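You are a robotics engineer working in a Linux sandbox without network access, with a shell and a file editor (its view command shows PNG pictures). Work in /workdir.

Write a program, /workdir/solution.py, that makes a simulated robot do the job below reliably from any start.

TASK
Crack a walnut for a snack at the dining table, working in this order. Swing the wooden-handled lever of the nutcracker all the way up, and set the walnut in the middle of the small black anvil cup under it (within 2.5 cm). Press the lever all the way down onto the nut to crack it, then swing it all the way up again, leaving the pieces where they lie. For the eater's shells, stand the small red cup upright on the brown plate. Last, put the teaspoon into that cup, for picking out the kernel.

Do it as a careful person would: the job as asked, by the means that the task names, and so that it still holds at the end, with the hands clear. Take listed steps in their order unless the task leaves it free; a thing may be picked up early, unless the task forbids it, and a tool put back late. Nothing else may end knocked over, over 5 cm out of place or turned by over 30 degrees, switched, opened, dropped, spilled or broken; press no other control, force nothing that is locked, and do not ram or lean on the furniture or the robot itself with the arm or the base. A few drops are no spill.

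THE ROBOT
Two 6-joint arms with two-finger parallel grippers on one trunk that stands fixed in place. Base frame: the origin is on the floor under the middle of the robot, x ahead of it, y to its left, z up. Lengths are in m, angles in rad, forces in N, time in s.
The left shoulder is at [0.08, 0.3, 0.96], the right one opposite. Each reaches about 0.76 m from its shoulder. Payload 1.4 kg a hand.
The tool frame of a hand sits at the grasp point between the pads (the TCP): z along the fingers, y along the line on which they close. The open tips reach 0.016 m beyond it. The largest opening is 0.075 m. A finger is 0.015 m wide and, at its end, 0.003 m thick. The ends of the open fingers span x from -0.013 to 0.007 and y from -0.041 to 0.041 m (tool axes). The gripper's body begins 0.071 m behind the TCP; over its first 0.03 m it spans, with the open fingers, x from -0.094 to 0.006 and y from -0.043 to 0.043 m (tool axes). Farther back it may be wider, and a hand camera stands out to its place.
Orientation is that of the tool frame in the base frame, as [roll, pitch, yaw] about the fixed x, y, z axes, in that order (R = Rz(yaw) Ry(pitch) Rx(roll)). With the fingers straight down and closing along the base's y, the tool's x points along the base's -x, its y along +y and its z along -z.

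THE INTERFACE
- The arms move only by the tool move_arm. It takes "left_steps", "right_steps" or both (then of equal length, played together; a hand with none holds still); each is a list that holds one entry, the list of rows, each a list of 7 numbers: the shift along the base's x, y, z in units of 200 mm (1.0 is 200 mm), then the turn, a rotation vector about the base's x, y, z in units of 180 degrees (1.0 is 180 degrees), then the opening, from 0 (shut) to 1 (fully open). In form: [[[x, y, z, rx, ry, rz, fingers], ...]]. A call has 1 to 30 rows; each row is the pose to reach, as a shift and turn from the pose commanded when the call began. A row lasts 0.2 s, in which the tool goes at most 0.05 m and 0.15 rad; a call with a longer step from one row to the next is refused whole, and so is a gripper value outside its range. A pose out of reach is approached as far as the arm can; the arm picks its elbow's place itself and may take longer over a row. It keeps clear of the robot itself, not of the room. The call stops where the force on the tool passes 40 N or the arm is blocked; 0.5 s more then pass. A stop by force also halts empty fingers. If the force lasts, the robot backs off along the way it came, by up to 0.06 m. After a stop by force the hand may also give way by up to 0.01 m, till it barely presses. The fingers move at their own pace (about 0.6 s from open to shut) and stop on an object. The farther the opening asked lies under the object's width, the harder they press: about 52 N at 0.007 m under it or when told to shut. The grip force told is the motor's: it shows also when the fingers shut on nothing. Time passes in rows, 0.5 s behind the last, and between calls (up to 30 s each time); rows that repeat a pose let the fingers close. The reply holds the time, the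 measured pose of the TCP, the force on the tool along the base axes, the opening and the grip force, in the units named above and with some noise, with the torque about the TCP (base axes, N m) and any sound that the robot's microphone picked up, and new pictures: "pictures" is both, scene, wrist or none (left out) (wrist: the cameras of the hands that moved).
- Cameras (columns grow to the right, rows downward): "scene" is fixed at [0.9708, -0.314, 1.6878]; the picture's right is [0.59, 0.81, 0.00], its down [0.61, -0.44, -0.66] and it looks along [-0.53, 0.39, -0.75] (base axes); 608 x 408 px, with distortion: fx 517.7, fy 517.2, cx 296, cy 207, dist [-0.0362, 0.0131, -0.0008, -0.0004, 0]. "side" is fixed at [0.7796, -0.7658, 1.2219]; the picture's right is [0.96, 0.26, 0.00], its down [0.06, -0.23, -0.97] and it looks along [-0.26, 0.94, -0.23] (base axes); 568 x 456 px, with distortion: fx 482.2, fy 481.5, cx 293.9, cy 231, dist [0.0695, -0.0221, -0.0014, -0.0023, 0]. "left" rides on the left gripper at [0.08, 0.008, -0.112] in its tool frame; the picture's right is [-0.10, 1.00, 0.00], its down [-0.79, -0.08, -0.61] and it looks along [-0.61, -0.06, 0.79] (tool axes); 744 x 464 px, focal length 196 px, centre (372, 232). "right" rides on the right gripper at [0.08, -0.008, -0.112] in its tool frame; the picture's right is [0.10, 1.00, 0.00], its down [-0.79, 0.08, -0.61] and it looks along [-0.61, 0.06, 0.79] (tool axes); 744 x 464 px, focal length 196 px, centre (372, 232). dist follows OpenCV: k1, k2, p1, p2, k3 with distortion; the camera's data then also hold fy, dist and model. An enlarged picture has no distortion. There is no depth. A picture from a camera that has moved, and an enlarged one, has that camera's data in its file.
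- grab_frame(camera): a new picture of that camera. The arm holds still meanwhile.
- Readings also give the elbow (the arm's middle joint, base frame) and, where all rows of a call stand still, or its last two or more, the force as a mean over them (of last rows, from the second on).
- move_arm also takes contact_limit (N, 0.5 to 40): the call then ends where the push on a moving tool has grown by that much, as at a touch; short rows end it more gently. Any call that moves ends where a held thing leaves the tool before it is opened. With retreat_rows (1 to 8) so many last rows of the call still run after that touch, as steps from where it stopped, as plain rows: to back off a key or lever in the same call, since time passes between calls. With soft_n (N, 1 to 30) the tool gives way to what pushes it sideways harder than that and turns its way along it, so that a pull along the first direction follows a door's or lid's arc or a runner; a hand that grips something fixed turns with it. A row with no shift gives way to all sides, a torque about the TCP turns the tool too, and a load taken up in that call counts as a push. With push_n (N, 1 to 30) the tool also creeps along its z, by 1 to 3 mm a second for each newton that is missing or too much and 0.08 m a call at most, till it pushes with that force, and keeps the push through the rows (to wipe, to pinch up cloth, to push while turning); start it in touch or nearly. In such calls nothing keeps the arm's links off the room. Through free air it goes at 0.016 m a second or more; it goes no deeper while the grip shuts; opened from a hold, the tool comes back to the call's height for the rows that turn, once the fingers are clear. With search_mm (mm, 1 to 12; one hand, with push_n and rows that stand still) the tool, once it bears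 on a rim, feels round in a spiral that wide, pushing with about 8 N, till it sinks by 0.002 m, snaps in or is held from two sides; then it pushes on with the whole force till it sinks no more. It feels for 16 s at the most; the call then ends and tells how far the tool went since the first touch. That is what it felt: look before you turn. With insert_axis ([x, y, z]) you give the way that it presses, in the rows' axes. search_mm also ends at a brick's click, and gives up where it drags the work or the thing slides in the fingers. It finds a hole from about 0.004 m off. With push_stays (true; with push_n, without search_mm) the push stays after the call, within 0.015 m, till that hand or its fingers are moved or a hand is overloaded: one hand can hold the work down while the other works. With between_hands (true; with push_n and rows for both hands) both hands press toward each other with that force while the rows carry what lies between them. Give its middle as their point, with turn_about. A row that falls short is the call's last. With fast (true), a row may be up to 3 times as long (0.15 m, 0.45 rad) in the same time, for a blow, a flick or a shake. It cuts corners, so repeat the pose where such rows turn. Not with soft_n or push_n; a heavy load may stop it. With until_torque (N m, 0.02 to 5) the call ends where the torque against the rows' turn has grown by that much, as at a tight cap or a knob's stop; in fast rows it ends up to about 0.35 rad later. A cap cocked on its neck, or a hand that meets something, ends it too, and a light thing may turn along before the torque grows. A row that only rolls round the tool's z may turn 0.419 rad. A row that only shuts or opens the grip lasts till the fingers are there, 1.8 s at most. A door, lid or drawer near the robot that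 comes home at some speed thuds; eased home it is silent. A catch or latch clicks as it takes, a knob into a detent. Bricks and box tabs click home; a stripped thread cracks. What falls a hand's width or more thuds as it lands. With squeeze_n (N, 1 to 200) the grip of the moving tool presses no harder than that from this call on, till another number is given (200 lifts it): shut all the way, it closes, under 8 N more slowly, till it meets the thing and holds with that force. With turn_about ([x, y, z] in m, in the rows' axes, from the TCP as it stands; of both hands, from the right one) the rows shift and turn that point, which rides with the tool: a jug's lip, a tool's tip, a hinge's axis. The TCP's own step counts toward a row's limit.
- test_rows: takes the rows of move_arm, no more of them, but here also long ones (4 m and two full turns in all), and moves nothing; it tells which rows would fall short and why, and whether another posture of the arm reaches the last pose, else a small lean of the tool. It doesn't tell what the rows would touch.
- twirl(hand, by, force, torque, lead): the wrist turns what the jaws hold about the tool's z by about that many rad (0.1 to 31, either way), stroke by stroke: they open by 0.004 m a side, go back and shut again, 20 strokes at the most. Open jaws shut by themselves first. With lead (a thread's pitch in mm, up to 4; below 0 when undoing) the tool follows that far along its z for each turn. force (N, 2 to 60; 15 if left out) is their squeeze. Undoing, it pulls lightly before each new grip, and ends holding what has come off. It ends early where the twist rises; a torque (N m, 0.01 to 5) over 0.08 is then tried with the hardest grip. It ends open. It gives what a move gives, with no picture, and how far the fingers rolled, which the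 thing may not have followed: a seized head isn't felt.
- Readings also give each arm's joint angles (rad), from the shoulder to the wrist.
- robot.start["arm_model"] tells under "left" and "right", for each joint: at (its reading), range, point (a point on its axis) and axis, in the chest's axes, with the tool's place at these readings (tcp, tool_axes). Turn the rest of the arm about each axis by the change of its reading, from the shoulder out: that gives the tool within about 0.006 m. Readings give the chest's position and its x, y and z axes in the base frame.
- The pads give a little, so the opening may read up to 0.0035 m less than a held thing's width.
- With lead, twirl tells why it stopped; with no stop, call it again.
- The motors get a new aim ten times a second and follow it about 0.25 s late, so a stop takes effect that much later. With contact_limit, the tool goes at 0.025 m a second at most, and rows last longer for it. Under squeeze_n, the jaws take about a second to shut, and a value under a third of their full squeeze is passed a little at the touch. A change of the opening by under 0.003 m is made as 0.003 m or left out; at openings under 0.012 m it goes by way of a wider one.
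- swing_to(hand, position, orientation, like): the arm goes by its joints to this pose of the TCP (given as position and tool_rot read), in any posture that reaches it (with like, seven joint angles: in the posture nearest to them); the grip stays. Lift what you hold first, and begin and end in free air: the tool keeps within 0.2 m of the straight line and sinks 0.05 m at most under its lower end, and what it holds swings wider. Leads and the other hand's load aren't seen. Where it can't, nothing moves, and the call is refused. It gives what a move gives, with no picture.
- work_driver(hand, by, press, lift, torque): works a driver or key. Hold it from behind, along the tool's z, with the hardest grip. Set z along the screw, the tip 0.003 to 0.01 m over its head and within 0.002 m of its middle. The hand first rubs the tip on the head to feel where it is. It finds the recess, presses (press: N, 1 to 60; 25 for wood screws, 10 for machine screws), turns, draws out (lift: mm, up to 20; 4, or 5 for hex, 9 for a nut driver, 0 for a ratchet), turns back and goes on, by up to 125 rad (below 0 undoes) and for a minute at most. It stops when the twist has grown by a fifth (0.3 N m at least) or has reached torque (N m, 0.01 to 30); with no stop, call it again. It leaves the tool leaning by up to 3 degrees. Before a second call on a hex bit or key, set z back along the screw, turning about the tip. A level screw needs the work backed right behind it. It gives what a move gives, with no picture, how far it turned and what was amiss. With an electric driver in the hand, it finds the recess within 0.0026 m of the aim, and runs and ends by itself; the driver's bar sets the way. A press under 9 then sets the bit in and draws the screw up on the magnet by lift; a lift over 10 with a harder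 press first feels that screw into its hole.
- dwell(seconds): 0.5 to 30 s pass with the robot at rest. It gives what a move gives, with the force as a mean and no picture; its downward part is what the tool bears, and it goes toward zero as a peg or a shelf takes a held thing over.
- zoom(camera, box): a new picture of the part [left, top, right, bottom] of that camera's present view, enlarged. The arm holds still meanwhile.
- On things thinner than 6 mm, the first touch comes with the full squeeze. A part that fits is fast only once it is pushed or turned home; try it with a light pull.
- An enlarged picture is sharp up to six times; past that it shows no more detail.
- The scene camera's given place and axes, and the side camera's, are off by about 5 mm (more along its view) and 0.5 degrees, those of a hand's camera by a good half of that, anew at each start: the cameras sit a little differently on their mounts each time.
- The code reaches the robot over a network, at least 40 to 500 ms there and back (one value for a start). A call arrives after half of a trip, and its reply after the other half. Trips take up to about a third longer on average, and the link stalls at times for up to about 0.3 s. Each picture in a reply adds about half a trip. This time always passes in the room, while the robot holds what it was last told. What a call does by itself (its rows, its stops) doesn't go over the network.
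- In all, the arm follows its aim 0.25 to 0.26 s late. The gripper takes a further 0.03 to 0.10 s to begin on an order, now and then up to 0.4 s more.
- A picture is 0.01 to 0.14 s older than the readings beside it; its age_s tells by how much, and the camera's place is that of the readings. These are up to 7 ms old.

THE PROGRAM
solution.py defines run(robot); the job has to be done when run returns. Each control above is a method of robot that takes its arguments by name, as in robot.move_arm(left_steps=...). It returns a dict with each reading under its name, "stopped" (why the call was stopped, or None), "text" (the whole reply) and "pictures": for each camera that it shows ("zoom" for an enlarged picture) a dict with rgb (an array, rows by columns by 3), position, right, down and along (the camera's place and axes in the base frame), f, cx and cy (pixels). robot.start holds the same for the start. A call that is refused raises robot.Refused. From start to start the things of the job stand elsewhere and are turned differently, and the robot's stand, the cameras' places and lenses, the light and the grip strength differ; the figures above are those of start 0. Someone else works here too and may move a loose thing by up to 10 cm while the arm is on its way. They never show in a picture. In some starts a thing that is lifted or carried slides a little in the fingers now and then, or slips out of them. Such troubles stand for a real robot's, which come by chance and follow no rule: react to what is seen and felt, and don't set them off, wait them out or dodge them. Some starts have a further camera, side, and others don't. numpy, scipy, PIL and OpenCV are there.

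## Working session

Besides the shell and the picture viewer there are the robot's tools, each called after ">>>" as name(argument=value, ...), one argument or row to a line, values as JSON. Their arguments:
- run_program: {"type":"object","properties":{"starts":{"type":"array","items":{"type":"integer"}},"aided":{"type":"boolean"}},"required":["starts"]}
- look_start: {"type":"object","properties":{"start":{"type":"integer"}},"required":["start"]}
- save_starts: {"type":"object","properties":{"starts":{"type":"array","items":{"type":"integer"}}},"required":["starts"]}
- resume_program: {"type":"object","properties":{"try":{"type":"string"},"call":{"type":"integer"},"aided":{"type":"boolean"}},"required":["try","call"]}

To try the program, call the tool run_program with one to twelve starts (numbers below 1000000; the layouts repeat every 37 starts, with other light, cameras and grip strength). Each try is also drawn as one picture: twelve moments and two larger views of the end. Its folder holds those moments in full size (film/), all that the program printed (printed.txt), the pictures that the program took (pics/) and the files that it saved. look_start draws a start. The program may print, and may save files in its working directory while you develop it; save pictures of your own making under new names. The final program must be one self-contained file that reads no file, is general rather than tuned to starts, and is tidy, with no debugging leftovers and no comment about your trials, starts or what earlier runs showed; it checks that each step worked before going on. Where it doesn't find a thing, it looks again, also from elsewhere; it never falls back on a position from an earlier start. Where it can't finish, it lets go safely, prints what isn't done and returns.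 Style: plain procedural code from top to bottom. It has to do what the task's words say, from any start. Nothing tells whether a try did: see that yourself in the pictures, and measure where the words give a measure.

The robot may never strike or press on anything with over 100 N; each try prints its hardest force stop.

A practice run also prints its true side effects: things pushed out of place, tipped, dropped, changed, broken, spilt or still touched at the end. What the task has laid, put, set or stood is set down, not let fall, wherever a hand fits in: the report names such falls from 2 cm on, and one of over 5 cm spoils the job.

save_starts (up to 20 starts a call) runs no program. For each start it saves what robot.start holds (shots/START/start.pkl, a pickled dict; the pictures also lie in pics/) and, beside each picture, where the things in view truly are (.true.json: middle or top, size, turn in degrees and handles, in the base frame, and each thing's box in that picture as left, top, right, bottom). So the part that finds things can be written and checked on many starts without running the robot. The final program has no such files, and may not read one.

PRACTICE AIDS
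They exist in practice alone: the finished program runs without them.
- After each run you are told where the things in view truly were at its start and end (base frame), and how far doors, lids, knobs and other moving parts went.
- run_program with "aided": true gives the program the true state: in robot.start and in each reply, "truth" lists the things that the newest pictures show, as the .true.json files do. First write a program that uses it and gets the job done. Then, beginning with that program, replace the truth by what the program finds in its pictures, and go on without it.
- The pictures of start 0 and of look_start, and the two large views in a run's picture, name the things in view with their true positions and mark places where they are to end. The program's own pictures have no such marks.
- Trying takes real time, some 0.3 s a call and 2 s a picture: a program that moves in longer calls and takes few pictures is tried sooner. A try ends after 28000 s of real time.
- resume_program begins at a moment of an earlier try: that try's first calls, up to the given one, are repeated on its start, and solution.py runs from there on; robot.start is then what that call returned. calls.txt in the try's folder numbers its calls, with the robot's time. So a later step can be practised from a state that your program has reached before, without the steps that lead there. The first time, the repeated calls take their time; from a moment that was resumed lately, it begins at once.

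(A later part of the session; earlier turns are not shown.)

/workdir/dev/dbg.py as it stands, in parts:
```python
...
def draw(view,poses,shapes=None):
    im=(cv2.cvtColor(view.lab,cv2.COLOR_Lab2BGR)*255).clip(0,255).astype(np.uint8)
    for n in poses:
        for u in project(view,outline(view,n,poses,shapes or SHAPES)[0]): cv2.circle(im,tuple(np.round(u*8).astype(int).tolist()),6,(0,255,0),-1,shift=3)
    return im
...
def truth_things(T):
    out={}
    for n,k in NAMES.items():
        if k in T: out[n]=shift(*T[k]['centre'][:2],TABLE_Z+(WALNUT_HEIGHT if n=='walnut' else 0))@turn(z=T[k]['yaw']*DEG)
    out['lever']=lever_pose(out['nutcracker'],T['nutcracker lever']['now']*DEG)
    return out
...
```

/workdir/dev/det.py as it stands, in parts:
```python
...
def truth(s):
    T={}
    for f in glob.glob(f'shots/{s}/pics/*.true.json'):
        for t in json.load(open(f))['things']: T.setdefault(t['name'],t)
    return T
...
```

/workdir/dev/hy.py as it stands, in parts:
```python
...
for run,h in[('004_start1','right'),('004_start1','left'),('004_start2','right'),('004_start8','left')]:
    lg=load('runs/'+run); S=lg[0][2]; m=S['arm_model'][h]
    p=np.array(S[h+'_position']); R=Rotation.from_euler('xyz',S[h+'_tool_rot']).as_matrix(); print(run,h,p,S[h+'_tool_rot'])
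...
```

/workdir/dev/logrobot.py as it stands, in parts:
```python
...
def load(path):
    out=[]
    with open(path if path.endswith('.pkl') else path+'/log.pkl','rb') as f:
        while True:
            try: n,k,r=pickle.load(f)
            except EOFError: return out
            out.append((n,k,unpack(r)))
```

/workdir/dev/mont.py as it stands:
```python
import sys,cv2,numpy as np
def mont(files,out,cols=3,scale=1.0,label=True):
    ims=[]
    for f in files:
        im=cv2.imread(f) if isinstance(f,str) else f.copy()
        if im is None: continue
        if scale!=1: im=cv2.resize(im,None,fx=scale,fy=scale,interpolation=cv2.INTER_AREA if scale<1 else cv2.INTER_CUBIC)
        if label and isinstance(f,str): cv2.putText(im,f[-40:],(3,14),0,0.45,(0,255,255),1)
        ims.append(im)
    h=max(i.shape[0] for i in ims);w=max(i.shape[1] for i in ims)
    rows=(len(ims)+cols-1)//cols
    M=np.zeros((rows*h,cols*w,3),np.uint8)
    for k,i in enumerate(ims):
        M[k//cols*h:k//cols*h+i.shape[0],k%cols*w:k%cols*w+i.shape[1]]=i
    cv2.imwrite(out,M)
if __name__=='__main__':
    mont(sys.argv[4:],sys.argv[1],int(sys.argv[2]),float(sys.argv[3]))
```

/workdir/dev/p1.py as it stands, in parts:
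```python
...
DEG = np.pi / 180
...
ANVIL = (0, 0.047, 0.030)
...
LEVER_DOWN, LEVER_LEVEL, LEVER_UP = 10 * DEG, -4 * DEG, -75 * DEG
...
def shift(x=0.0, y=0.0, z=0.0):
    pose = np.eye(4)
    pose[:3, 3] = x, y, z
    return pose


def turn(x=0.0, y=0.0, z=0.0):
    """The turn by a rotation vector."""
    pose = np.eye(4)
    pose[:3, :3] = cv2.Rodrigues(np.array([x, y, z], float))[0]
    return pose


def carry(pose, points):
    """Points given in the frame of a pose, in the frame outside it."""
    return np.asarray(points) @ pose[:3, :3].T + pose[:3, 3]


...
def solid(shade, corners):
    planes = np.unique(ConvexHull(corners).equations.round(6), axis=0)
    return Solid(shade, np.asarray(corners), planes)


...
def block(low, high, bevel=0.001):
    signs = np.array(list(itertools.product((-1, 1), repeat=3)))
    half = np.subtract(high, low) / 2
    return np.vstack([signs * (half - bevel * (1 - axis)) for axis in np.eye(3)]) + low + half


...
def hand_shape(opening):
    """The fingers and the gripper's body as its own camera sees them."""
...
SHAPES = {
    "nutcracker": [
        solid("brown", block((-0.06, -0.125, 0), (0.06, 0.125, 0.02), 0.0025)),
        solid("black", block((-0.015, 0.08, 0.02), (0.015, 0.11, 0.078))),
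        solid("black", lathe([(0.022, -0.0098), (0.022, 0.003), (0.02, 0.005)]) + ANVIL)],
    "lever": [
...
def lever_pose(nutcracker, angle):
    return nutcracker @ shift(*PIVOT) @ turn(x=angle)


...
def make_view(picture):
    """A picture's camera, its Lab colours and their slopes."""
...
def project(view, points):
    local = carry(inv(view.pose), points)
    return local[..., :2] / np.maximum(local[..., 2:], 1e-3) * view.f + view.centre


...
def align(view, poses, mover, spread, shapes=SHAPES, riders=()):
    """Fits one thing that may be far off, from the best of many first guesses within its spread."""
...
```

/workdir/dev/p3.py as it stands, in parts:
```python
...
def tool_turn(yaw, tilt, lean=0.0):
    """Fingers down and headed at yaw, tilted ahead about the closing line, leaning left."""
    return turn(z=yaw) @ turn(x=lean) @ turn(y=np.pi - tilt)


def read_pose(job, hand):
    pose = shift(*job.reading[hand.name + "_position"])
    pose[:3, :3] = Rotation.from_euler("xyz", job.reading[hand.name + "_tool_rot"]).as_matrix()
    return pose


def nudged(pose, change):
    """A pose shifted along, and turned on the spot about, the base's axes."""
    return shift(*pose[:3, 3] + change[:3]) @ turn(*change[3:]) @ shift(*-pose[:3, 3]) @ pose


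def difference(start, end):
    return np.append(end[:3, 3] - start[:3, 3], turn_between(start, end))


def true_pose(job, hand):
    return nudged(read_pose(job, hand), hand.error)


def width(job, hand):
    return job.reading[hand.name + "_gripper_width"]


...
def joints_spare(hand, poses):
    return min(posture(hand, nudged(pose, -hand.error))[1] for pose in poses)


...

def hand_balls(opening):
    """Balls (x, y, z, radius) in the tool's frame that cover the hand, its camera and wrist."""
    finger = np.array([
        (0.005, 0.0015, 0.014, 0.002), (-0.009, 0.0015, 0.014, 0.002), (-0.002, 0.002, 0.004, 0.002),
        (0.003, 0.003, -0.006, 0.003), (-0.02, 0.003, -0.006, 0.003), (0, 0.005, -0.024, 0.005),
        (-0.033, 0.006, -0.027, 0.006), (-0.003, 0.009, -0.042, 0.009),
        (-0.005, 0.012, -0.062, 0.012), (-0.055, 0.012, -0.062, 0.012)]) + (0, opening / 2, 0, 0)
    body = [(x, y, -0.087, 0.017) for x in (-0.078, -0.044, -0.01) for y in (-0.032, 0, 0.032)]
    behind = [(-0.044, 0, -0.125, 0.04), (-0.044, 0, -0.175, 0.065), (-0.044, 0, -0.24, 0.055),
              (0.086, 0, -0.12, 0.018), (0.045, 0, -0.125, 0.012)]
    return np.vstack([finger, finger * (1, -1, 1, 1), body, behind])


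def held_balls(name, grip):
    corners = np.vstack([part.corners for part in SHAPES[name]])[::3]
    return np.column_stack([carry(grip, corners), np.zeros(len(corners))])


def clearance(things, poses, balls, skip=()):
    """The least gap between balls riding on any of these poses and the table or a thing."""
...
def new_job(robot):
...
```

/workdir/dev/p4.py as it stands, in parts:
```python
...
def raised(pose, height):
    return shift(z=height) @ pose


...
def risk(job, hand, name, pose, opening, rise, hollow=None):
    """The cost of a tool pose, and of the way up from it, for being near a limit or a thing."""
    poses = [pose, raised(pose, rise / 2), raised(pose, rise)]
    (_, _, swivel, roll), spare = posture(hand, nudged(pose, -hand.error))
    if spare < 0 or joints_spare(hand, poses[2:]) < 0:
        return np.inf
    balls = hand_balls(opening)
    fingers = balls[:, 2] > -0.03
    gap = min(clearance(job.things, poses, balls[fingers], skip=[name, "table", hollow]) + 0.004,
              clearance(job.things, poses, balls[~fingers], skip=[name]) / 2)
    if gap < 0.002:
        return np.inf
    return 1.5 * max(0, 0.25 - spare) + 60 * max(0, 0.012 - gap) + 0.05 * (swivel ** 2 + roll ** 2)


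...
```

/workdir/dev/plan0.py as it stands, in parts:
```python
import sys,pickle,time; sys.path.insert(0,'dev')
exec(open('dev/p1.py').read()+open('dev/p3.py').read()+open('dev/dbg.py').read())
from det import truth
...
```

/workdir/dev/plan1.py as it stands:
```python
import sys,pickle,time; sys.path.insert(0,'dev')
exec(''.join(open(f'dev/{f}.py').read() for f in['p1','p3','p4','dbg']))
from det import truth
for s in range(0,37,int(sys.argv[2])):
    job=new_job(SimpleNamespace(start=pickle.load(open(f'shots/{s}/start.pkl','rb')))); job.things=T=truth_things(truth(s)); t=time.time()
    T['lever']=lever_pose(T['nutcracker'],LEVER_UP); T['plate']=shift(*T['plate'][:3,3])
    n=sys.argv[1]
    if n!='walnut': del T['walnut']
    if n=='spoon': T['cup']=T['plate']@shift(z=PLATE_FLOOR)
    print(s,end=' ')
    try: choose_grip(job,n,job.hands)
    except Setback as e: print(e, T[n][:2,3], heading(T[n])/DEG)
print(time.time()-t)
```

```bash
cd /workdir && grep -v '^~' runs/007_start1/dbg.txt | grep -v 'TRUE nutc' | cut -c1-170; echo; grep -E 'lever aim|TEXT|look' runs/007_start0/dbg.txt| cut -c1-170; ls runs/007_start1/*/
```

```text
0 travel left [200.0 400.0 970.0] way 0 25
1 travel right [200.0 -400.0 970.0] way 0 25
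3 lever hold right ((0,35,0,90),0.288,0.01)
3 travel right [548.4 -224.1 864.1] way 0 25
5 mount right [-3.5 2.3 1.9] han:(0.802,153)
6 look right [-1.1 2.0 -3.9] [-1.4 2.3 3.3] nut:(0.917,158) lev:(0.864,182)
6 travel right [574.2 -217.7 828.9] way 0 2
8 look right [-1.1 1.6 -6.0] [-1.6 2.4 3.2] nut:(0.792,146) lev:(0.883,171)
10   settled [-0.2 -0.3 -1.3] (-4,-0.8,1)
12   settled [-1.6 0.1 -1.8] (-3.9,-0.9,1.3)
13 fingers 0.019 21.8 20.7
15 lever aim -77 at -75.9 (-8.7,-6.2,-1.2) 22.1 [10.8 -252.8 4.0]
16 lever aim -75 at -75.2 (2.1,3.7,1) 21.8 [11.9 -253.8 1.1]
17 fingers 0.05 49.9 0.1
18 grip walnut right (0.148,0.461,[35.4 14.9 -37.5 -66.3],[27.0 55.0 2.5 1.7],[0.0 15.0 -150.0])
18 travel right [499.0 -72.4 852.2] way 0 11.1
20 look right [-24.1 12.3 -6.8] [-1.3 4.3 -2.6] nut:(0.816,464) pla:(0.673,140) wal:(0.687,74) spo:(0,17) lev:(0.736,77)
20 grip walnut right (0.118,0.463,[38.1 17.1 -36.7 -62.8],[27.0 55.0 2.5 1.7],[0.0 15.0 -150.0])
20 travel right [478.9 -57.7 819.2] way 0 6.32
22 look right [-24.2 14.4 -8.4] [-1.8 3.9 -4.2] nut:(0.815,368) pla:(0.578,174) wal:(0.663,71) spo:(0.0253,156) lev:(0.887,29)
24   settled [0.4 1.0 1.9] (2.8,1.8,-1)
24    TRUE walnut [504.0 -76.0 775.0] 144 14
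24    EST walnut [485.3 -59.1 774.5] 176
26   settled [-0.6 -0.6 -0.4] (0,0.7,2.6)
28 fingers 0 34.6 15.2
29    TRUE walnut [504.0 -78.0 775.0] 147 15
30   place 0.463 [0.0 15.0 -150.0] [27.0 54.9 2.6 1.9]
30 travel right [593.6 -21.7 842.6] way 0 2
32 look right [-11.0 -2.0 -11.7] [-2.3 1.1 -3.9] nut:(0.661,372) pla:(0.232,118) cup:(0.358,124) wal:(0.593,57) spo:(0.397,31) lev:(0.385,26)
32   regrip [-0.1 2.1 -1.6 0.4 0.3 -0.5]
32    TRUE walnut [618.0 -39.0 841.0] -179 3
32    EST walnut [607.5 -33.3 840.8]
32   place 0.575 [0.0 15.0 -150.0] [26.6 55.1 3.3 1.6]
32 travel right [595.8 -22.9 826.5] way 0 2
34 look right [-9.3 -5.6 -11.0] [-2.2 0.9 -4.1] nut:(0.703,357) pla:(0.281,117) cup:(0.525,125) wal:(0.573,57) spo:(0.375,33) lev:(0.431,24)
34   regrip [0.4 -0.2 0.3 0.5 1.3 -0.4]
34    TRUE walnut [615.0 -36.0 837.0] -179 1
34    EST walnut [605.3 -30.7 837.4]
34   place 0.555 [0.0 15.0 -150.0] [26.4 56.4 4.0 1.2]
38   settled [1.1 -1.5 2.3] (3.9,2.2,-2.4)
42   settled [0.7 -1.1 -0.7] (-6,-1.9,3.2)
43    TRUE walnut [607.0 -19.0 806.0] -178 1
43    EST walnut [599.3 -16.9 806.2]
44 fingers 0.0506 50.6 0.1
45    TRUE walnut [609.0 -16.0 806.0] -179 3
46 lever hold right ((0,35,0,90),0.336,0.01)
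46 travel right [522.0 -32.1 1071.0] way 0 1
48 look right [-4.0 6.5 -13.7] [-6.1 0.3 -2.7] lev:(0.885,195)
48 travel right [567.0 -32.1 1071.0] way 0 5.32
50 look right [-7.6 6.9 -13.7] [-6.0 -0.6 -2.8] lev:(0.925,163)
52   settled [0.1 -0.6 0.6] (-4.9,-2,-0.4)
55   settled [-0.9 -0.4 1.0] (-3.2,-1.3,-1)
56 fingers 0.019 20.5 7.6
57 lever aim -12 at -13.4 (1.8,-0.5,0) 21.1 [6.2 -248.6 0.0]
58 look right [-9.5 10.7 -11.3] [-2.4 1.8 2.5] nut:(0.948,137) lev:(0.917,119)
58    TRUE lever -15.3
58    TRUE walnut [601.0 -23.0 805.0] 177 6
59 lever aim -4 at -5.27 (-3.4,0.3,0.1) 21.1 [3.9 -247.5 0.0]
60    TRUE lever -7.2
60    TRUE walnut [600.0 -23.0 805.0] 176 6
61 lever aim -1 at -2.85 (2.7,-0.1,1.7) 20.8 [4.1 -247.6 0.0]
62    TRUE lever -4.9
62    TRUE walnut [600.0 -23.0 805.0] 176 6
63 lever aim 2 at 0.342 (1.7,0.7,0.9) 21.1 [3.9 -247.8 0.0]
64    TRUE lever -1.8
64    TRUE walnut [600.0 -23.0 805.0] 176 6
65 lever aim 5 at 3.46 (-0.9,-0.8,0.7) 20.8 [3.5 -248.1 -0.0]
66    TRUE lever 1.2
66    TRUE walnut [600.0 -23.0 805.0] 176 6
67 lever aim 8 at 6.33 (0.7,-1.3,1.4) 20.8 [3.4 -247.6 0.0]
68    TRUE lever 4
68    TRUE walnut [600.0 -23.0 805.0] 176 6
69 lever aim 11 at 7.27 (-3.7,-1.5,4.7) 21.1 [3.5 -247.1 0.0]
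70    TRUE lever 4.9
70    TRUE walnut [600.0 -23.0 805.0] 177 5
71 lever aim 14 at 8.24 (-7.4,-1.5,9.2) 20.8 [4.1 -245.4 -0.0]
72    TRUE lever 5.3
72    TRUE walnut [601.0 -23.0 805.0] 177 4
73 lever aim 17 at 9.84 (-7,-1.8,8.7) 19.8 [10.3 -245.1 0.0]
74    TRUE lever 5.2
74    TRUE walnut [601.0 -23.0 805.0] 178 3
75 lever aim 20 at 11.5 (-5.1,-1.5,7.6) 19.2 [17.9 -245.4 -6.5]
76    TRUE lever 5.1
76    TRUE walnut [601.0 -22.0 805.0] 179 3
77 STOP stopped in row 1 (right hand): the held thing left the tool; the commanded pose is now the measured one
78 fingers 0.05 49.6 0.1

6 look right [0.8 -2.1 -3.8] [1.1 2.5 0.3] nut:(0.935,155) wal:(0.664,63) lev:(0.905,182)
8 look right [1.2 -1.1 -4.6] [1.1 2.6 0.3] nut:(0.905,147) wal:(0.768,63) lev:(0.921,180)
15 lever aim -77 at -75.5 (-11.9,-10.9,-2.2) 21.4 [11.8 -251.0 2.1]
16 lever aim -75 at -74.8 (3.6,4.7,1.8) 21.3 [12.3 -252.3 0.0]
20 look right [-6.9 0.6 -10.0] [0.3 1.5 -1.0] nut:(0.744,229) pla:(0.442,72) cup:(0.834,82) wal:(0.646,71) spo:(0.223,92) lev:(0.457,23)
22 look right [-12.2 1.9 -6.1] [0.0 2.0 -1.8] nut:(0.779,184) pla:(0.388,27) cup:(0.716,69) wal:(0.618,67) spo:(0.0464,81) lev:(0.701,44)
31 look right [-3.7 -7.6 -11.9] [-0.2 1.7 -1.1] nut:(0.744,399) pla:(0.551,122) cup:(0.623,110) wal:(0.627,55) spo:(0.765,126) lev:(0.364,22)
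33 look right [-4.0 -7.0 -12.2] [-0.2 1.9 -1.2] nut:(0.713,334) pla:(0.506,106) cup:(0.67,109) wal:(0.467,53) spo:(0.887,123) lev:(0.592,32)
48 look right [-4.7 -0.9 -10.1] [-2.2 1.6 -0.7] lev:(0.87,199)
50 look right [-7.3 0.9 -10.0] [-2.1 1.5 -0.4] lev:(0.892,171)
56 lever aim -12 at -12.5 (-4.8,0.8,0) 21.1 [-0.6 -242.7 0.0]
57 look right [1.1 -3.6 -12.3] [0.9 1.2 2.8] nut:(0.87,133) lev:(0.857,128)
58 lever aim -4 at -5.18 (-2.2,-1.2,-0.1) 21.1 [2.9 -246.6 0.0]
60 lever aim -1 at -2.43 (1.8,-0.5,3.1) 21.1 [2.7 -246.7 -0.0]
62 lever aim 2 at 0.562 (-1.7,-0.7,0.5) 21.1 [2.6 -246.8 0.0]
64 lever aim 5 at 3.65 (0.1,1.5,1) 21.1 [2.4 -247.0 0.0]
66 lever aim 8 at 6.81 (0.1,0.4,0.8) 21.1 [2.4 -247.3 0.0]
68 lever aim 11 at 8.6 (-0.1,-0.1,5.6) 21.1 [2.6 -247.5 0.0]
70 lever aim 14 at 9.41 (-6.9,-1.9,7.9) 20.9 [4.5 -246.7 0.0]
72 lever aim 17 at 10.1 (-10.5,-2.7,11.4) 20.9 [9.7 -245.3 -0.3]
74 lever aim 20 at 11.5 (-7.3,-2.9,9.9) 20.1 [16.5 -244.7 -6.2]
76 lever aim 23 at 12.5 (-4.6,-2.2,9) 19.6 [23.1 -244.1 -10.7]
runs/007_start1/film/:
00_0s.png
01_5s.png
02_16s.png
03_27s.png
04_40s.png
05_55s.png
06_66s.png
07_78s.png
08_90s.png
09_100s.png
10_112s.png
11_121s.png

runs/007_start1/fit/:
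006.jpg
008.jpg
020.jpg
022.jpg
032.jpg
034.jpg
048.jpg
050.jpg
058.jpg

runs/007_start1/near/:
027.jpg
029.jpg
043.jpg
045.jpg

runs/007_start1/pics/:
000_left.json
000_left.png
000_right.json
000_right.png
000_scene.json
000_scene.png
000_side.json
000_side.png
004_scene.json
004_scene.png
007_zoom.json
007_zoom.png
008_right.json
008_right.png
010_right.json
010_right.png
026_right.json
026_right.png
028_right.json
028_right.png
034_zoom.json
034_zoom.png
037_zoom.json
037_zoom.png
040_right.json
040_right.png
043_right.json
043_right.png
054_zoom.json
054_zoom.png
056_zoom.json
056_zoom.png
060_right.json
060_right.png
063_right.json
063_right.png
073_right.json
073_right.png
075_right.json
075_right.png
077_right.json
077_right.png
080_right.json
080_right.png
082_right.json
082_right.png
084_right.json
084_right.png
086_right.json
086_right.png
089_right.json
089_right.png
091_right.json
091_right.png
093_right.json
093_right.png
```

View /workdir/runs/007_start1/film.png

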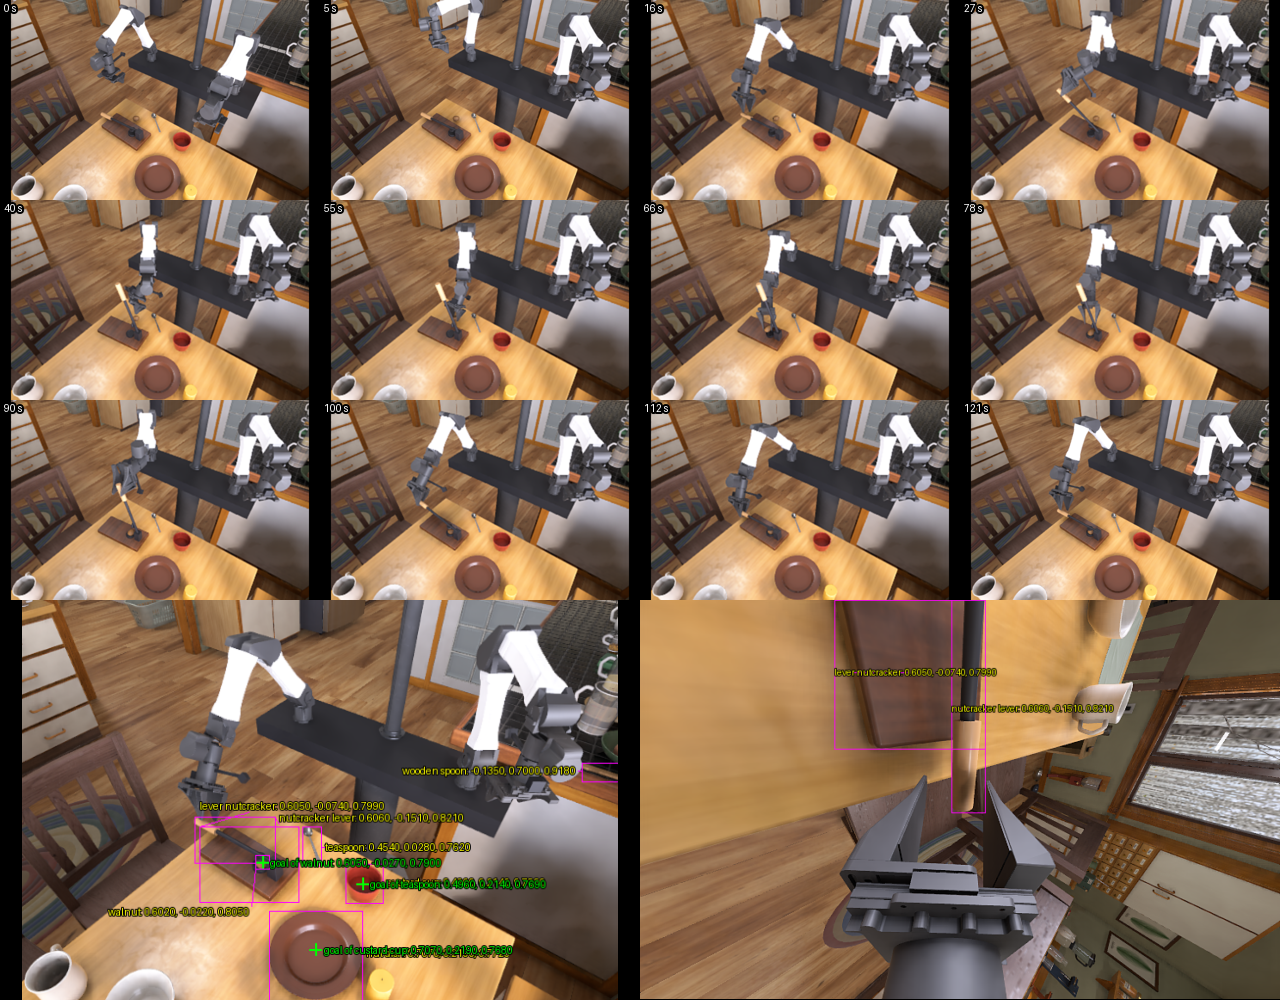

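```bash
cd /workdir && cat > dev/tr.py <<'EOF'
import sys; sys.path.insert(0,'/workdir/dev')
from logrobot import load
last={}
for i,(n,k,r) in enumerate(load(sys.argv[1])):
    if isinstance(r,dict):
        for t in r.get('truth') or []:
            if any(a in t['name'] for a in sys.argv[2:]):
                v=(t.get('centre'),t.get('yaw'),t.get('tilt'),t.get('now'))
                if last.get(t['name'])!=v: print(i,n,t['name'],v)
                last[t['name']]=v
EOF
python3 dev/tr.py runs/007_start1 'lever nutcracker'; python3 dev/tr.py runs/007_start0 'lever nutcracker' walnut; cd runs/007_start1; python3 ../../dev/mont.py ../../dev/m.jpg 3 0.62 fit/020.jpg fit/022.jpg fit/034.jpg near/027.jpg near/043.jpg near/045.jpg fit/050.jpg fit/058.jpg pics/093_right.png
```

```text
0 start lever nutcracker ([0.6, -0.065, 0.799], 0.0, 0, None)
14 move_arm lever nutcracker ([0.609, -0.067, 0.799], 5.0, 0, None)
15 move_arm lever nutcracker ([0.618, -0.069, 0.801], 8.0, 2, None)
17 move_arm lever nutcracker ([0.617, -0.069, 0.799], 8.0, 0, None)
44 move_arm lever nutcracker ([0.619, -0.067, 0.799], 7.0, 0, None)
57 move_arm lever nutcracker ([0.606, -0.074, 0.799], 1.0, 0, None)
59 move_arm lever nutcracker ([0.605, -0.074, 0.799], 1.0, 0, None)
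0 start walnut ([0.464, -0.155, 0.775], 51.0, 14, None)
0 start lever nutcracker ([0.6, -0.015, 0.799], 0.0, 0, None)
14 move_arm lever nutcracker ([0.605, -0.016, 0.799], 2.0, 0, None)
15 move_arm lever nutcracker ([0.606, -0.016, 0.8], 2.0, 1, None)
17 move_arm lever nutcracker ([0.605, -0.016, 0.799], 2.0, 0, None)
27 move_arm walnut ([0.465, -0.156, 0.775], 52.0, 14, None)
29 move_arm walnut ([0.461, -0.157, 0.793], 52.0, 15, None)
30 move_arm walnut ([0.613, 0.021, 0.843], 38.0, 24, None)
30 move_arm lever nutcracker ([0.606, -0.015, 0.799], 2.0, 0, None)
32 move_arm walnut ([0.606, 0.036, 0.838], 36.0, 27, None)
34 move_arm walnut ([0.599, 0.038, 0.829], 50.0, 20, None)
34 move_arm lever nutcracker ([0.61, -0.012, 0.799], 0.0, 0, None)
35 move_arm walnut ([0.602, 0.039, 0.825], 50.0, 20, None)
35 move_arm lever nutcracker ([0.611, -0.011, 0.799], 0.0, 0, None)
36 move_arm walnut ([0.603, 0.039, 0.825], 50.0, 20, None)
36 move_arm lever nutcracker ([0.612, -0.011, 0.799], 0.0, 0, None)
37 move_arm walnut ([0.604, 0.04, 0.82], 50.0, 21, None)
38 move_arm walnut ([0.603, 0.04, 0.813], 50.0, 20, None)
39 move_arm walnut ([0.604, 0.04, 0.811], 50.0, 20, None)
40 move_arm walnut ([0.603, 0.041, 0.809], 50.0, 20, None)
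41 move_arm walnut ([0.602, 0.04, 0.809], 50.0, 20, None)
44 move_arm walnut ([0.607, 0.04, 0.806], 52.0, 29, None)
56 move_arm walnut ([0.604, 0.038, 0.806], 50.0, 29, None)
56 move_arm lever nutcracker ([0.608, -0.013, 0.799], -2.0, 0, None)
58 move_arm walnut ([0.603, 0.038, 0.806], 49.0, 28, None)
58 move_arm lever nutcracker ([0.606, -0.013, 0.799], -3.0, 0, None)
68 move_arm walnut ([0.603, 0.038, 0.806], 50.0, 29, None)
70 move_arm walnut ([0.605, 0.039, 0.805], 51.0, 32, None)
70 move_arm lever nutcracker ([0.607, -0.013, 0.799], -3.0, 0, None)
71 grab_frame walnut ([0.605, 0.039, 0.806], 51.0, 32, None)
72 move_arm walnut ([0.607, 0.04, 0.806], 52.0, 34, None)
72 move_arm lever nutcracker ([0.609, -0.012, 0.799], -2.0, 0, None)
74 move_arm walnut ([0.607, 0.041, 0.806], 52.0, 36, None)
75 grab_frame walnut ([0.607, 0.041, 0.806], 52.0, 37, None)
76 move_arm lever nutcracker ([0.61, -0.012, 0.799], -2.0, 0, None)
79 move_arm walnut ([0.603, 0.041, 0.807], 49.0, 37, None)
79 move_arm lever nutcracker ([0.602, -0.013, 0.799], -5.0, 0, None)
```

View /workdir/dev/m.jpg

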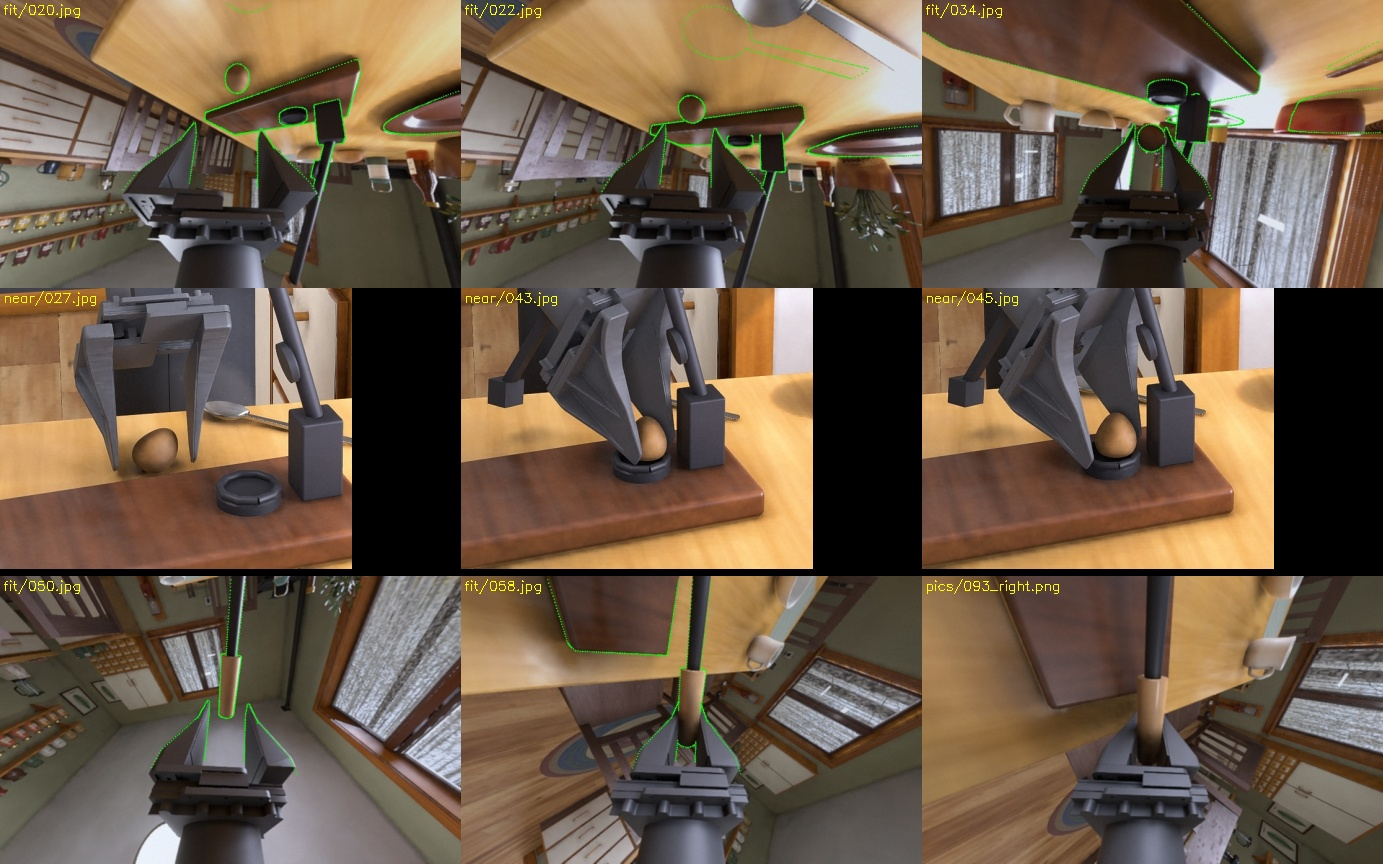

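```bash
cd /workdir && cat > dev/lib.py <<'EOF'
import sys,pickle,time,glob; sys.path.insert(0,'/workdir/dev')
exec(''.join(open(f'/workdir/dev/{f}.py').read() for f in['p1','p3','p4','p2' if glob.glob('/workdir/dev/p2.py') else 'p2t','p5','dbg']))
from logrobot import load
np.set_printoptions(suppress=True,linewidth=200,precision=3)
def looks(d):
    out=[]
    with open(d+'/looks.pkl','rb') as f:
        while True:
            try: out.append(pickle.load(f))
            except EOFError: return out
EOF
cat > dev/stiff.py <<'EOF'
from lib import *
def jac(model,q):
    M=np.eye(4); ax=[];pt=[]
    for j,a in zip(model['joints'],q):
        p=np.array(j['point'])+(0,0,.96); u=np.array(j['axis'])
        ax.append(M[:3,:3]@u); pt.append(carry(M,p))
        M=M@shift(*p)@turn(*u*(a-j['at']))@shift(*-p)
    t=carry(M,np.array(model['tcp'])+(0,0,.96))
    return np.array([[*np.cross(u,t-p),*u] for u,p in zip(ax,pt)]).T
D=[]
for d in ['runs/006_start1','runs/007_start1','runs/007_start0']:
    L=load(d); job=new_job(SimpleNamespace(start=L[0][2])); h=job.hands[1]; m=L[0][2]['arm_model']['right']
    if d.endswith('6_start1'): print(m)
    for n,k,r in L:
        if n=='move_arm' and 'right_steps' in k:
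            job.reading=r; h.aim=read_pose(job,h) if r['stopped'] else nudged(h.aim,np.array(k['right_steps'][0][-1][:6])*np.repeat([.2,np.pi],3))
            if r['stopped']: continue
            J=jac(m,r['right_joint angles'])[:,[0,1,3,4,5,6]]
            dq=np.linalg.solve(J,difference(read_pose(job,h),h.aim)); tau=-J.T@np.r_[r['right_wrist_force'],r['right_moment']]
            D.append((dq,tau))
dq,tau=map(np.array,zip(*D))
for j in range(6):
    k,c=np.polyfit(dq[:,j],tau[:,j],1); print(j,'K %.1f c %.2f'%(k,c),'res %.2f'%np.std(tau[:,j]-k*dq[:,j]-c),'range',dq[:,j].min().round(3),dq[:,j].max().round(3))
EOF
export OMP_NUM_THREADS=1 OPENBLAS_NUM_THREADS=1; python3 dev/stiff.py
```

```text
{'at': [0.00524, 0.46391, 0.0, 1.62857, 1.04231, 1.57708, -0.00419], 'range': [[-2.58309, 3.01942], [-1.53589, 2.05949], [0.0, 0.0], [0.03491, 3.05433], [-1.53589, 1.53589], [0.03491, 3.10669], [-2.05949, 2.05949]], 'point': [[0.06, -0.3, -0.0409], [0.08, -0.2999, 0.0], [0.08, -0.2999, 0.0], [0.1981, -0.2993, 0.2361], [0.4404, -0.298, 0.166], [0.4804, -0.2978, 0.0923], [0.4412, -0.2983, 0.0567]], 'axis': [[0.0, 0.0, 1.0], [-0.0052, 1.0, 0.0], [0.0, 0.0, 0.0], [-0.0052, 1.0, 0.0], [-0.0052, 1.0, 0.0], [-1.0, -0.0052, -0.0067], [0.0068, -0.0062, -1.0]], 'slides': [False, False, False, False, False, False, False], 'tcp': [0.3981, -0.2995, -0.0746], 'tool_axes': [[-0.9999, -0.0093, -0.0067], [-0.0093, 0.9999, -0.0063], [0.0068, -0.0062, -1.0]]}Traceback (most recent call last):
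  File "/workdir/dev/stiff.py", line 18, in <module>
    J=jac(m,r['right_joint angles'])[:,[0,1,3,4,5,6]]
      ~~~^^^^^^^^^^^^^^^^^^^^^^^^^^^
  File "/workdir/dev/stiff.py", line 4, in jac
    for j,a in zip(model['joints'],q):
                   ~~~~~^^^^^^^^^^
KeyError: 'joints'
```

```bash
cd /workdir && cat > dev/ov.py <<'EOF'
from lib import *
from mont import mont
ims=[]
for d,ns in [('runs/007_start1',[27,45]),('runs/007_start0',None)]:
    L=load(d); K=looks(d)
    ns=ns or [int(f[-7:-4]) for f in sorted(glob.glob(d+'/near/*.jpg'))][::3]
    for n in ns:
        k=[k for k in K if k['n']>n][0]; h=SimpleNamespace(**k['hand'])
        r=[L[i][2] for i in range(n) if L[i][0]=='move_arm'][-1]; job=SimpleNamespace(reading=r)
        v=make_view(L[n][2]['pictures']['zoom']); P={a:k['things'][a] for a in('nutcracker','lever')}
        P['cam']=P['nutcracker'].copy(); S={**SHAPES,'cam':[solid('x',block((0,0,-1),(.01,.01,-.99)))]}
        align(v,P,'cam',np.array([.015,.015,.008,.005,.005,.1]),S,['cam']); del P['cam']
        im=draw(v,P); T=true_pose(job,h)
        for s in hand_shape(width(job,h)):
            u=project(v,carry(T,s.corners)); cv2.polylines(im,[cv2.convexHull(u.astype(np.int32))],True,(0,0,255),1)
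        ims.append(im)
mont(ims,'dev/m.jpg',2,1.25)
EOF
export OMP_NUM_THREADS=1 OPENBLAS_NUM_THREADS=1; python3 dev/ov.py
```

```text
(no output)
```

View /workdir/dev/m.jpg

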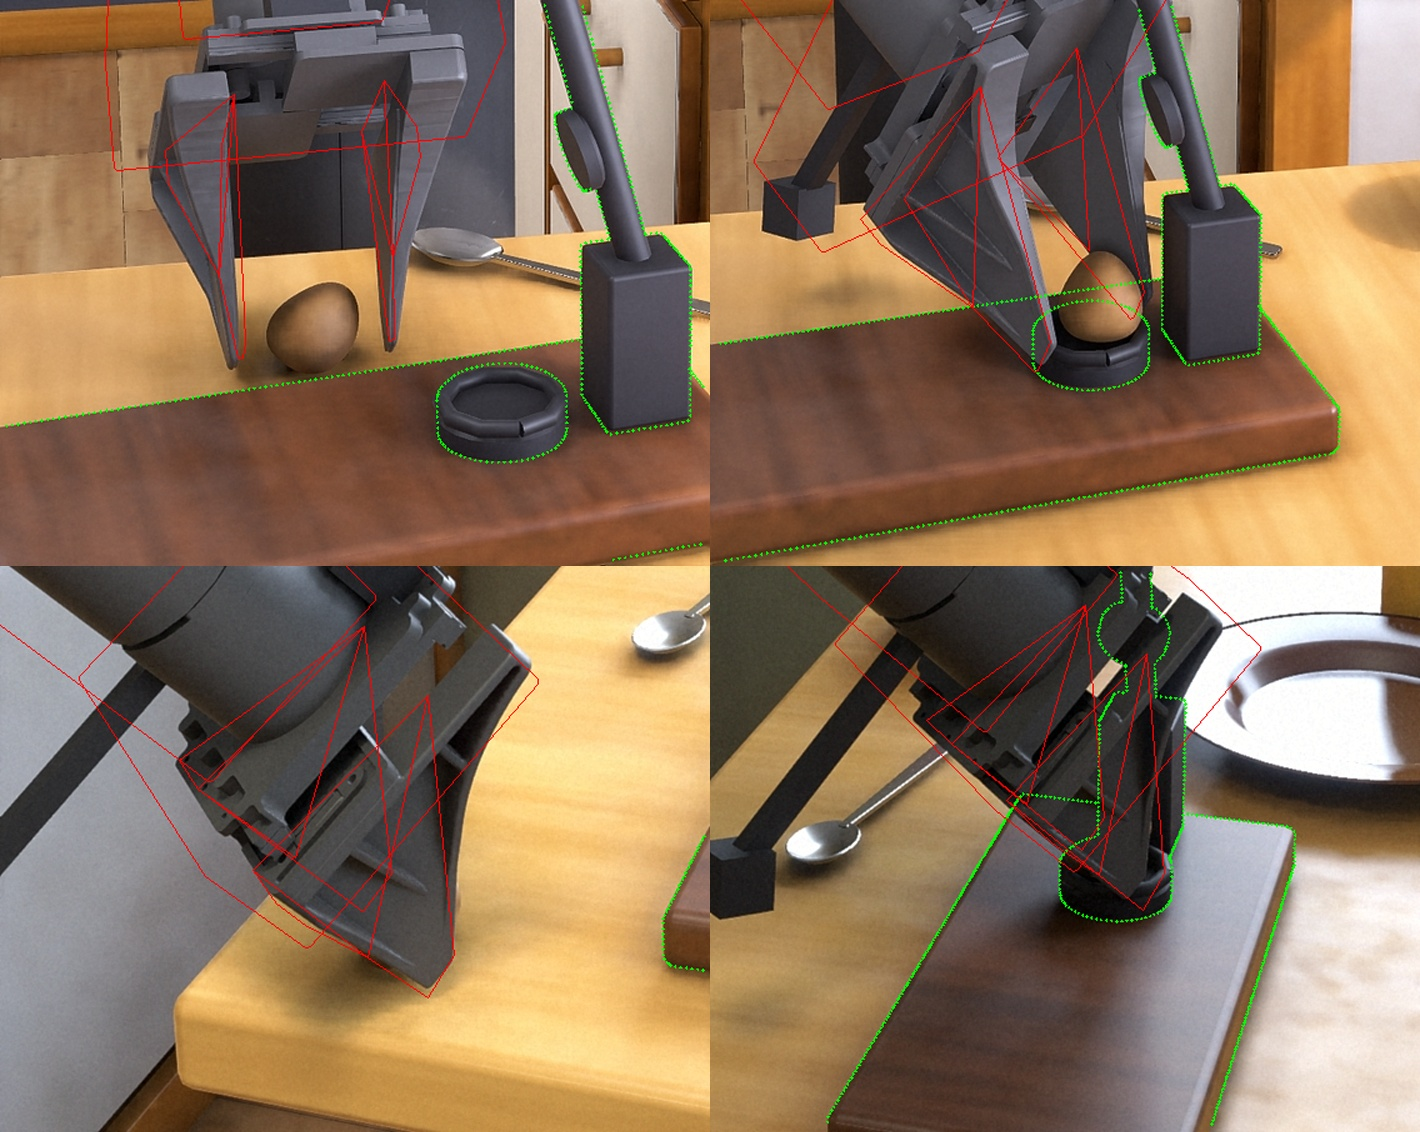

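```bash
cd /workdir && python3 - <<'EOF'
p=open('dev/stiff.py').read()
p=p.replace("for j,a in zip(model['joints'],q):\n        p=np.array(j['point'])+(0,0,.96); u=np.array(j['axis'])","for at,p,u,a in zip(model['at'],model['point'],model['axis'],q):\n        p=np.array(p)+(0,0,.96); u=np.array(u)").replace("j['at']","at")
open('dev/stiff.py','w').write(p)
p=open('dev/p3.py').read()
a=p.index('def hand_balls'); b=p.index('def held_balls')
p=p[:a]+'''def hand_balls(opening):
    """Balls (x, y, z, radius) in the tool's frame that cover the hand, its camera and wrist."""
    ribs = np.array([
        (0.005, 0.0015, 0.014, 0.002), (0.003, 0.003, -0.018, 0.003), (-0.004, 0.011, -0.061, 0.011),
        (-0.04, 0.009, -0.063, 0.009), (-0.087, 0.007, -0.066, 0.007), (-0.056, 0.005, -0.049, 0.005),
        (-0.03, 0.003, -0.018, 0.003), (-0.009, 0.0015, 0.013, 0.002), (-0.012, 0.004, -0.024, 0.004),
        (-0.03, 0.009, -0.056, 0.009)]) + (0, opening / 2, 0, 0)
    finger = np.linspace(ribs[:-1], ribs[1:], 3, endpoint=False).reshape(-1, 4)
    body = [(x, y, -0.082, 0.012)
            for x in (-0.076, -0.052, -0.028, -0.004) for y in (-0.034, -0.011, 0.011, 0.034)]
    behind = [(-0.044, 0, -0.12, 0.035), (-0.044, 0, -0.175, 0.06), (-0.044, 0, -0.24, 0.055),
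              (0.086, 0, -0.12, 0.018), (0.045, 0, -0.125, 0.012)]
    return np.vstack([finger, finger * (1, -1, 1, 1), body, behind])


'''+p[b:]
open('dev/p3.py','w').write(p)
p=open('dev/p4.py').read()
p=p.replace("fingers = balls[:, 2] > -0.03","fingers = balls[:, 2] > -0.09").replace('skip=[name, "table", hollow]) + 0.004','skip=[name, "table", hollow]) + 0.003')
open('dev/p4.py','w').write(p)
EOF
export OMP_NUM_THREADS=1 OPENBLAS_NUM_THREADS=1; python3 dev/stiff.py | tail -6; python3 dev/plan1.py walnut 3
```

```text
0 K 64.2 c 0.01 res 0.48 range -0.015 0.019
1 K 55.6 c -0.10 res 0.68 range -0.022 0.051
2 K 83.4 c -0.10 res 0.77 range -0.026 0.022
3 K 10.5 c -0.12 res 0.65 range -0.039 0.069
4 K 11.1 c 0.03 res 0.32 range -0.047 0.029
5 K 8.1 c 0.01 res 0.11 range -0.077 0.047
0 grip walnut right (0.0725,0.521,[13.3 33.6 23.2 30.7],[28.6 53.9 13.4 9.6],[0.0 -15.0 45.0])
3 grip walnut right (0.0502,0.522,[16.5 39.9 -2.3 -2.7],[27.0 55.0 2.5 1.7],[0.0 -15.0 30.0])
6 grip walnut right (0.066,0.517,[55.0 35.4 19.9 25.6],[40.6 54.9 3.6 2.5],[0.0 15.0 -135.0])
9 grip walnut right (0.134,0.597,[23.2 -0.1 -25.0 -90.3],[27.0 55.0 2.5 1.7],[0.0 30.0 -150.0])
12 grip walnut right (0.0552,0.522,[20.7 38.5 11.7 14.2],[27.0 55.0 2.5 1.7],[0.0 -15.0 30.0])
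15 grip walnut right (0.0528,0.522,[34.6 39.2 -8.7 -10.5],[27.0 55.0 2.5 1.7],[0.0 15.0 -150.0])
18 grip walnut right (0.0795,0.519,[44.0 31.5 -26.0 -35.5],[33.2 54.4 9.6 6.8],[0.0 15.0 -135.0])
21 grip walnut right (0.131,0.597,[21.6 0.3 25.0 89.4],[27.0 55.0 2.5 1.7],[0.0 30.0 -150.0])
24 grip walnut right (0.0859,0.522,[7.8 29.7 28.1 39.6],[27.0 55.0 2.5 1.7],[0.0 -15.0 30.0])
27 grip walnut right (0.0537,0.522,[26.6 38.9 -10.0 -12.1],[27.0 55.0 2.5 1.7],[0.0 -15.0 30.0])
30 grip walnut right (0.0597,0.522,[30.1 37.2 -15.8 -19.7],[27.0 55.0 2.5 1.7],[0.0 -15.0 30.0])
33 grip walnut right (0.0592,0.522,[28.4 37.4 -15.4 -19.2],[27.0 55.0 2.5 1.7],[0.0 15.0 -150.0])
36 grip walnut right (0.143,0.597,[21.8 -1.5 25.0 93.5],[27.0 55.0 2.5 1.7],[0.0 -30.0 30.0])
0.9881277084350586
```

```bash
cd /workdir && cat > dev/t.py <<'EOF'
from lib import *
from det import truth
job=new_job(SimpleNamespace(start=pickle.load(open(f'shots/0/start.pkl','rb')))); job.things=T=truth_things(truth(0)); h=job.hands[1]
T['lever']=lever_pose(T['nutcracker'],LEVER_UP); del T['walnut']
b=hand_balls(.046); f=b[:,2]>-.09
for tilt in (25,35,45,55,60):
    s=''
    for yaw in (0,15,30,45,60,75,90):
        p=T['nutcracker']@shift(*ANVIL)@shift(z=.0155)@tool_turn(yaw*DEG,tilt*DEG)@shift(.002,0,-.007)
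        s+=' | %5.2f L%3.0f N%3.0f T%3.0f'%(joints_spare(h,[p]),1e3*clearance({'lever':T['lever']},[p,raised(p,.01),raised(p,.022)],b,['table']),1e3*clearance({'nutcracker':T['nutcracker']},[p],b,['table']),1e3*clearance({},[p],b[~f]))
    print(tilt,s)
EOF
export OMP_NUM_THREADS=1 OPENBLAS_NUM_THREADS=1; python3 dev/t.py
```

```text
25  | -0.65 L-27 N  1 T 50 | -0.57 L-30 N  2 T 50 | -0.54 L-33 N  1 T 50 | -0.56 L-33 N  2 T 50 | -0.63 L-33 N  2 T 50 | -0.75 L-33 N  2 T 50 | -0.92 L-32 N  2 T 50
35  | -0.23 L -8 N  2 T 50 | -0.09 L -9 N  2 T 50 | -0.04 L-12 N  2 T 50 | -0.08 L-12 N  2 T 50 | -0.20 L-11 N  2 T 50 | -0.40 L -7 N  2 T 50 | -0.68 L -4 N  2 T 50
45  |  0.17 L -8 N  2 T 50 |  0.35 L -7 N  2 T 50 |  0.43 L -4 N  2 T 50 |  0.38 L  2 N  2 T 50 |  0.22 L  8 N  2 T 50 | -0.06 L 11 N  2 T 50 | -0.45 L 13 N  2 T 50
55  |  0.53 L -4 N  2 T 28 |  0.61 L -2 N  2 T 28 |  0.60 L  5 N  2 T 28 |  0.60 L 12 N  2 T 28 |  0.59 L 18 N  2 T 28 |  0.25 L 24 N  2 T 28 | -0.23 L 29 N  2 T 28
60  |  0.62 L -4 N  2 T 15 |  0.58 L  2 N  2 T 15 |  0.57 L  8 N  2 T 15 |  0.58 L 15 N  2 T 15 |  0.61 L 20 N  2 T 15 |  0.39 L 26 N -5 T 15 | -0.13 L 32 N -5 T 15
```

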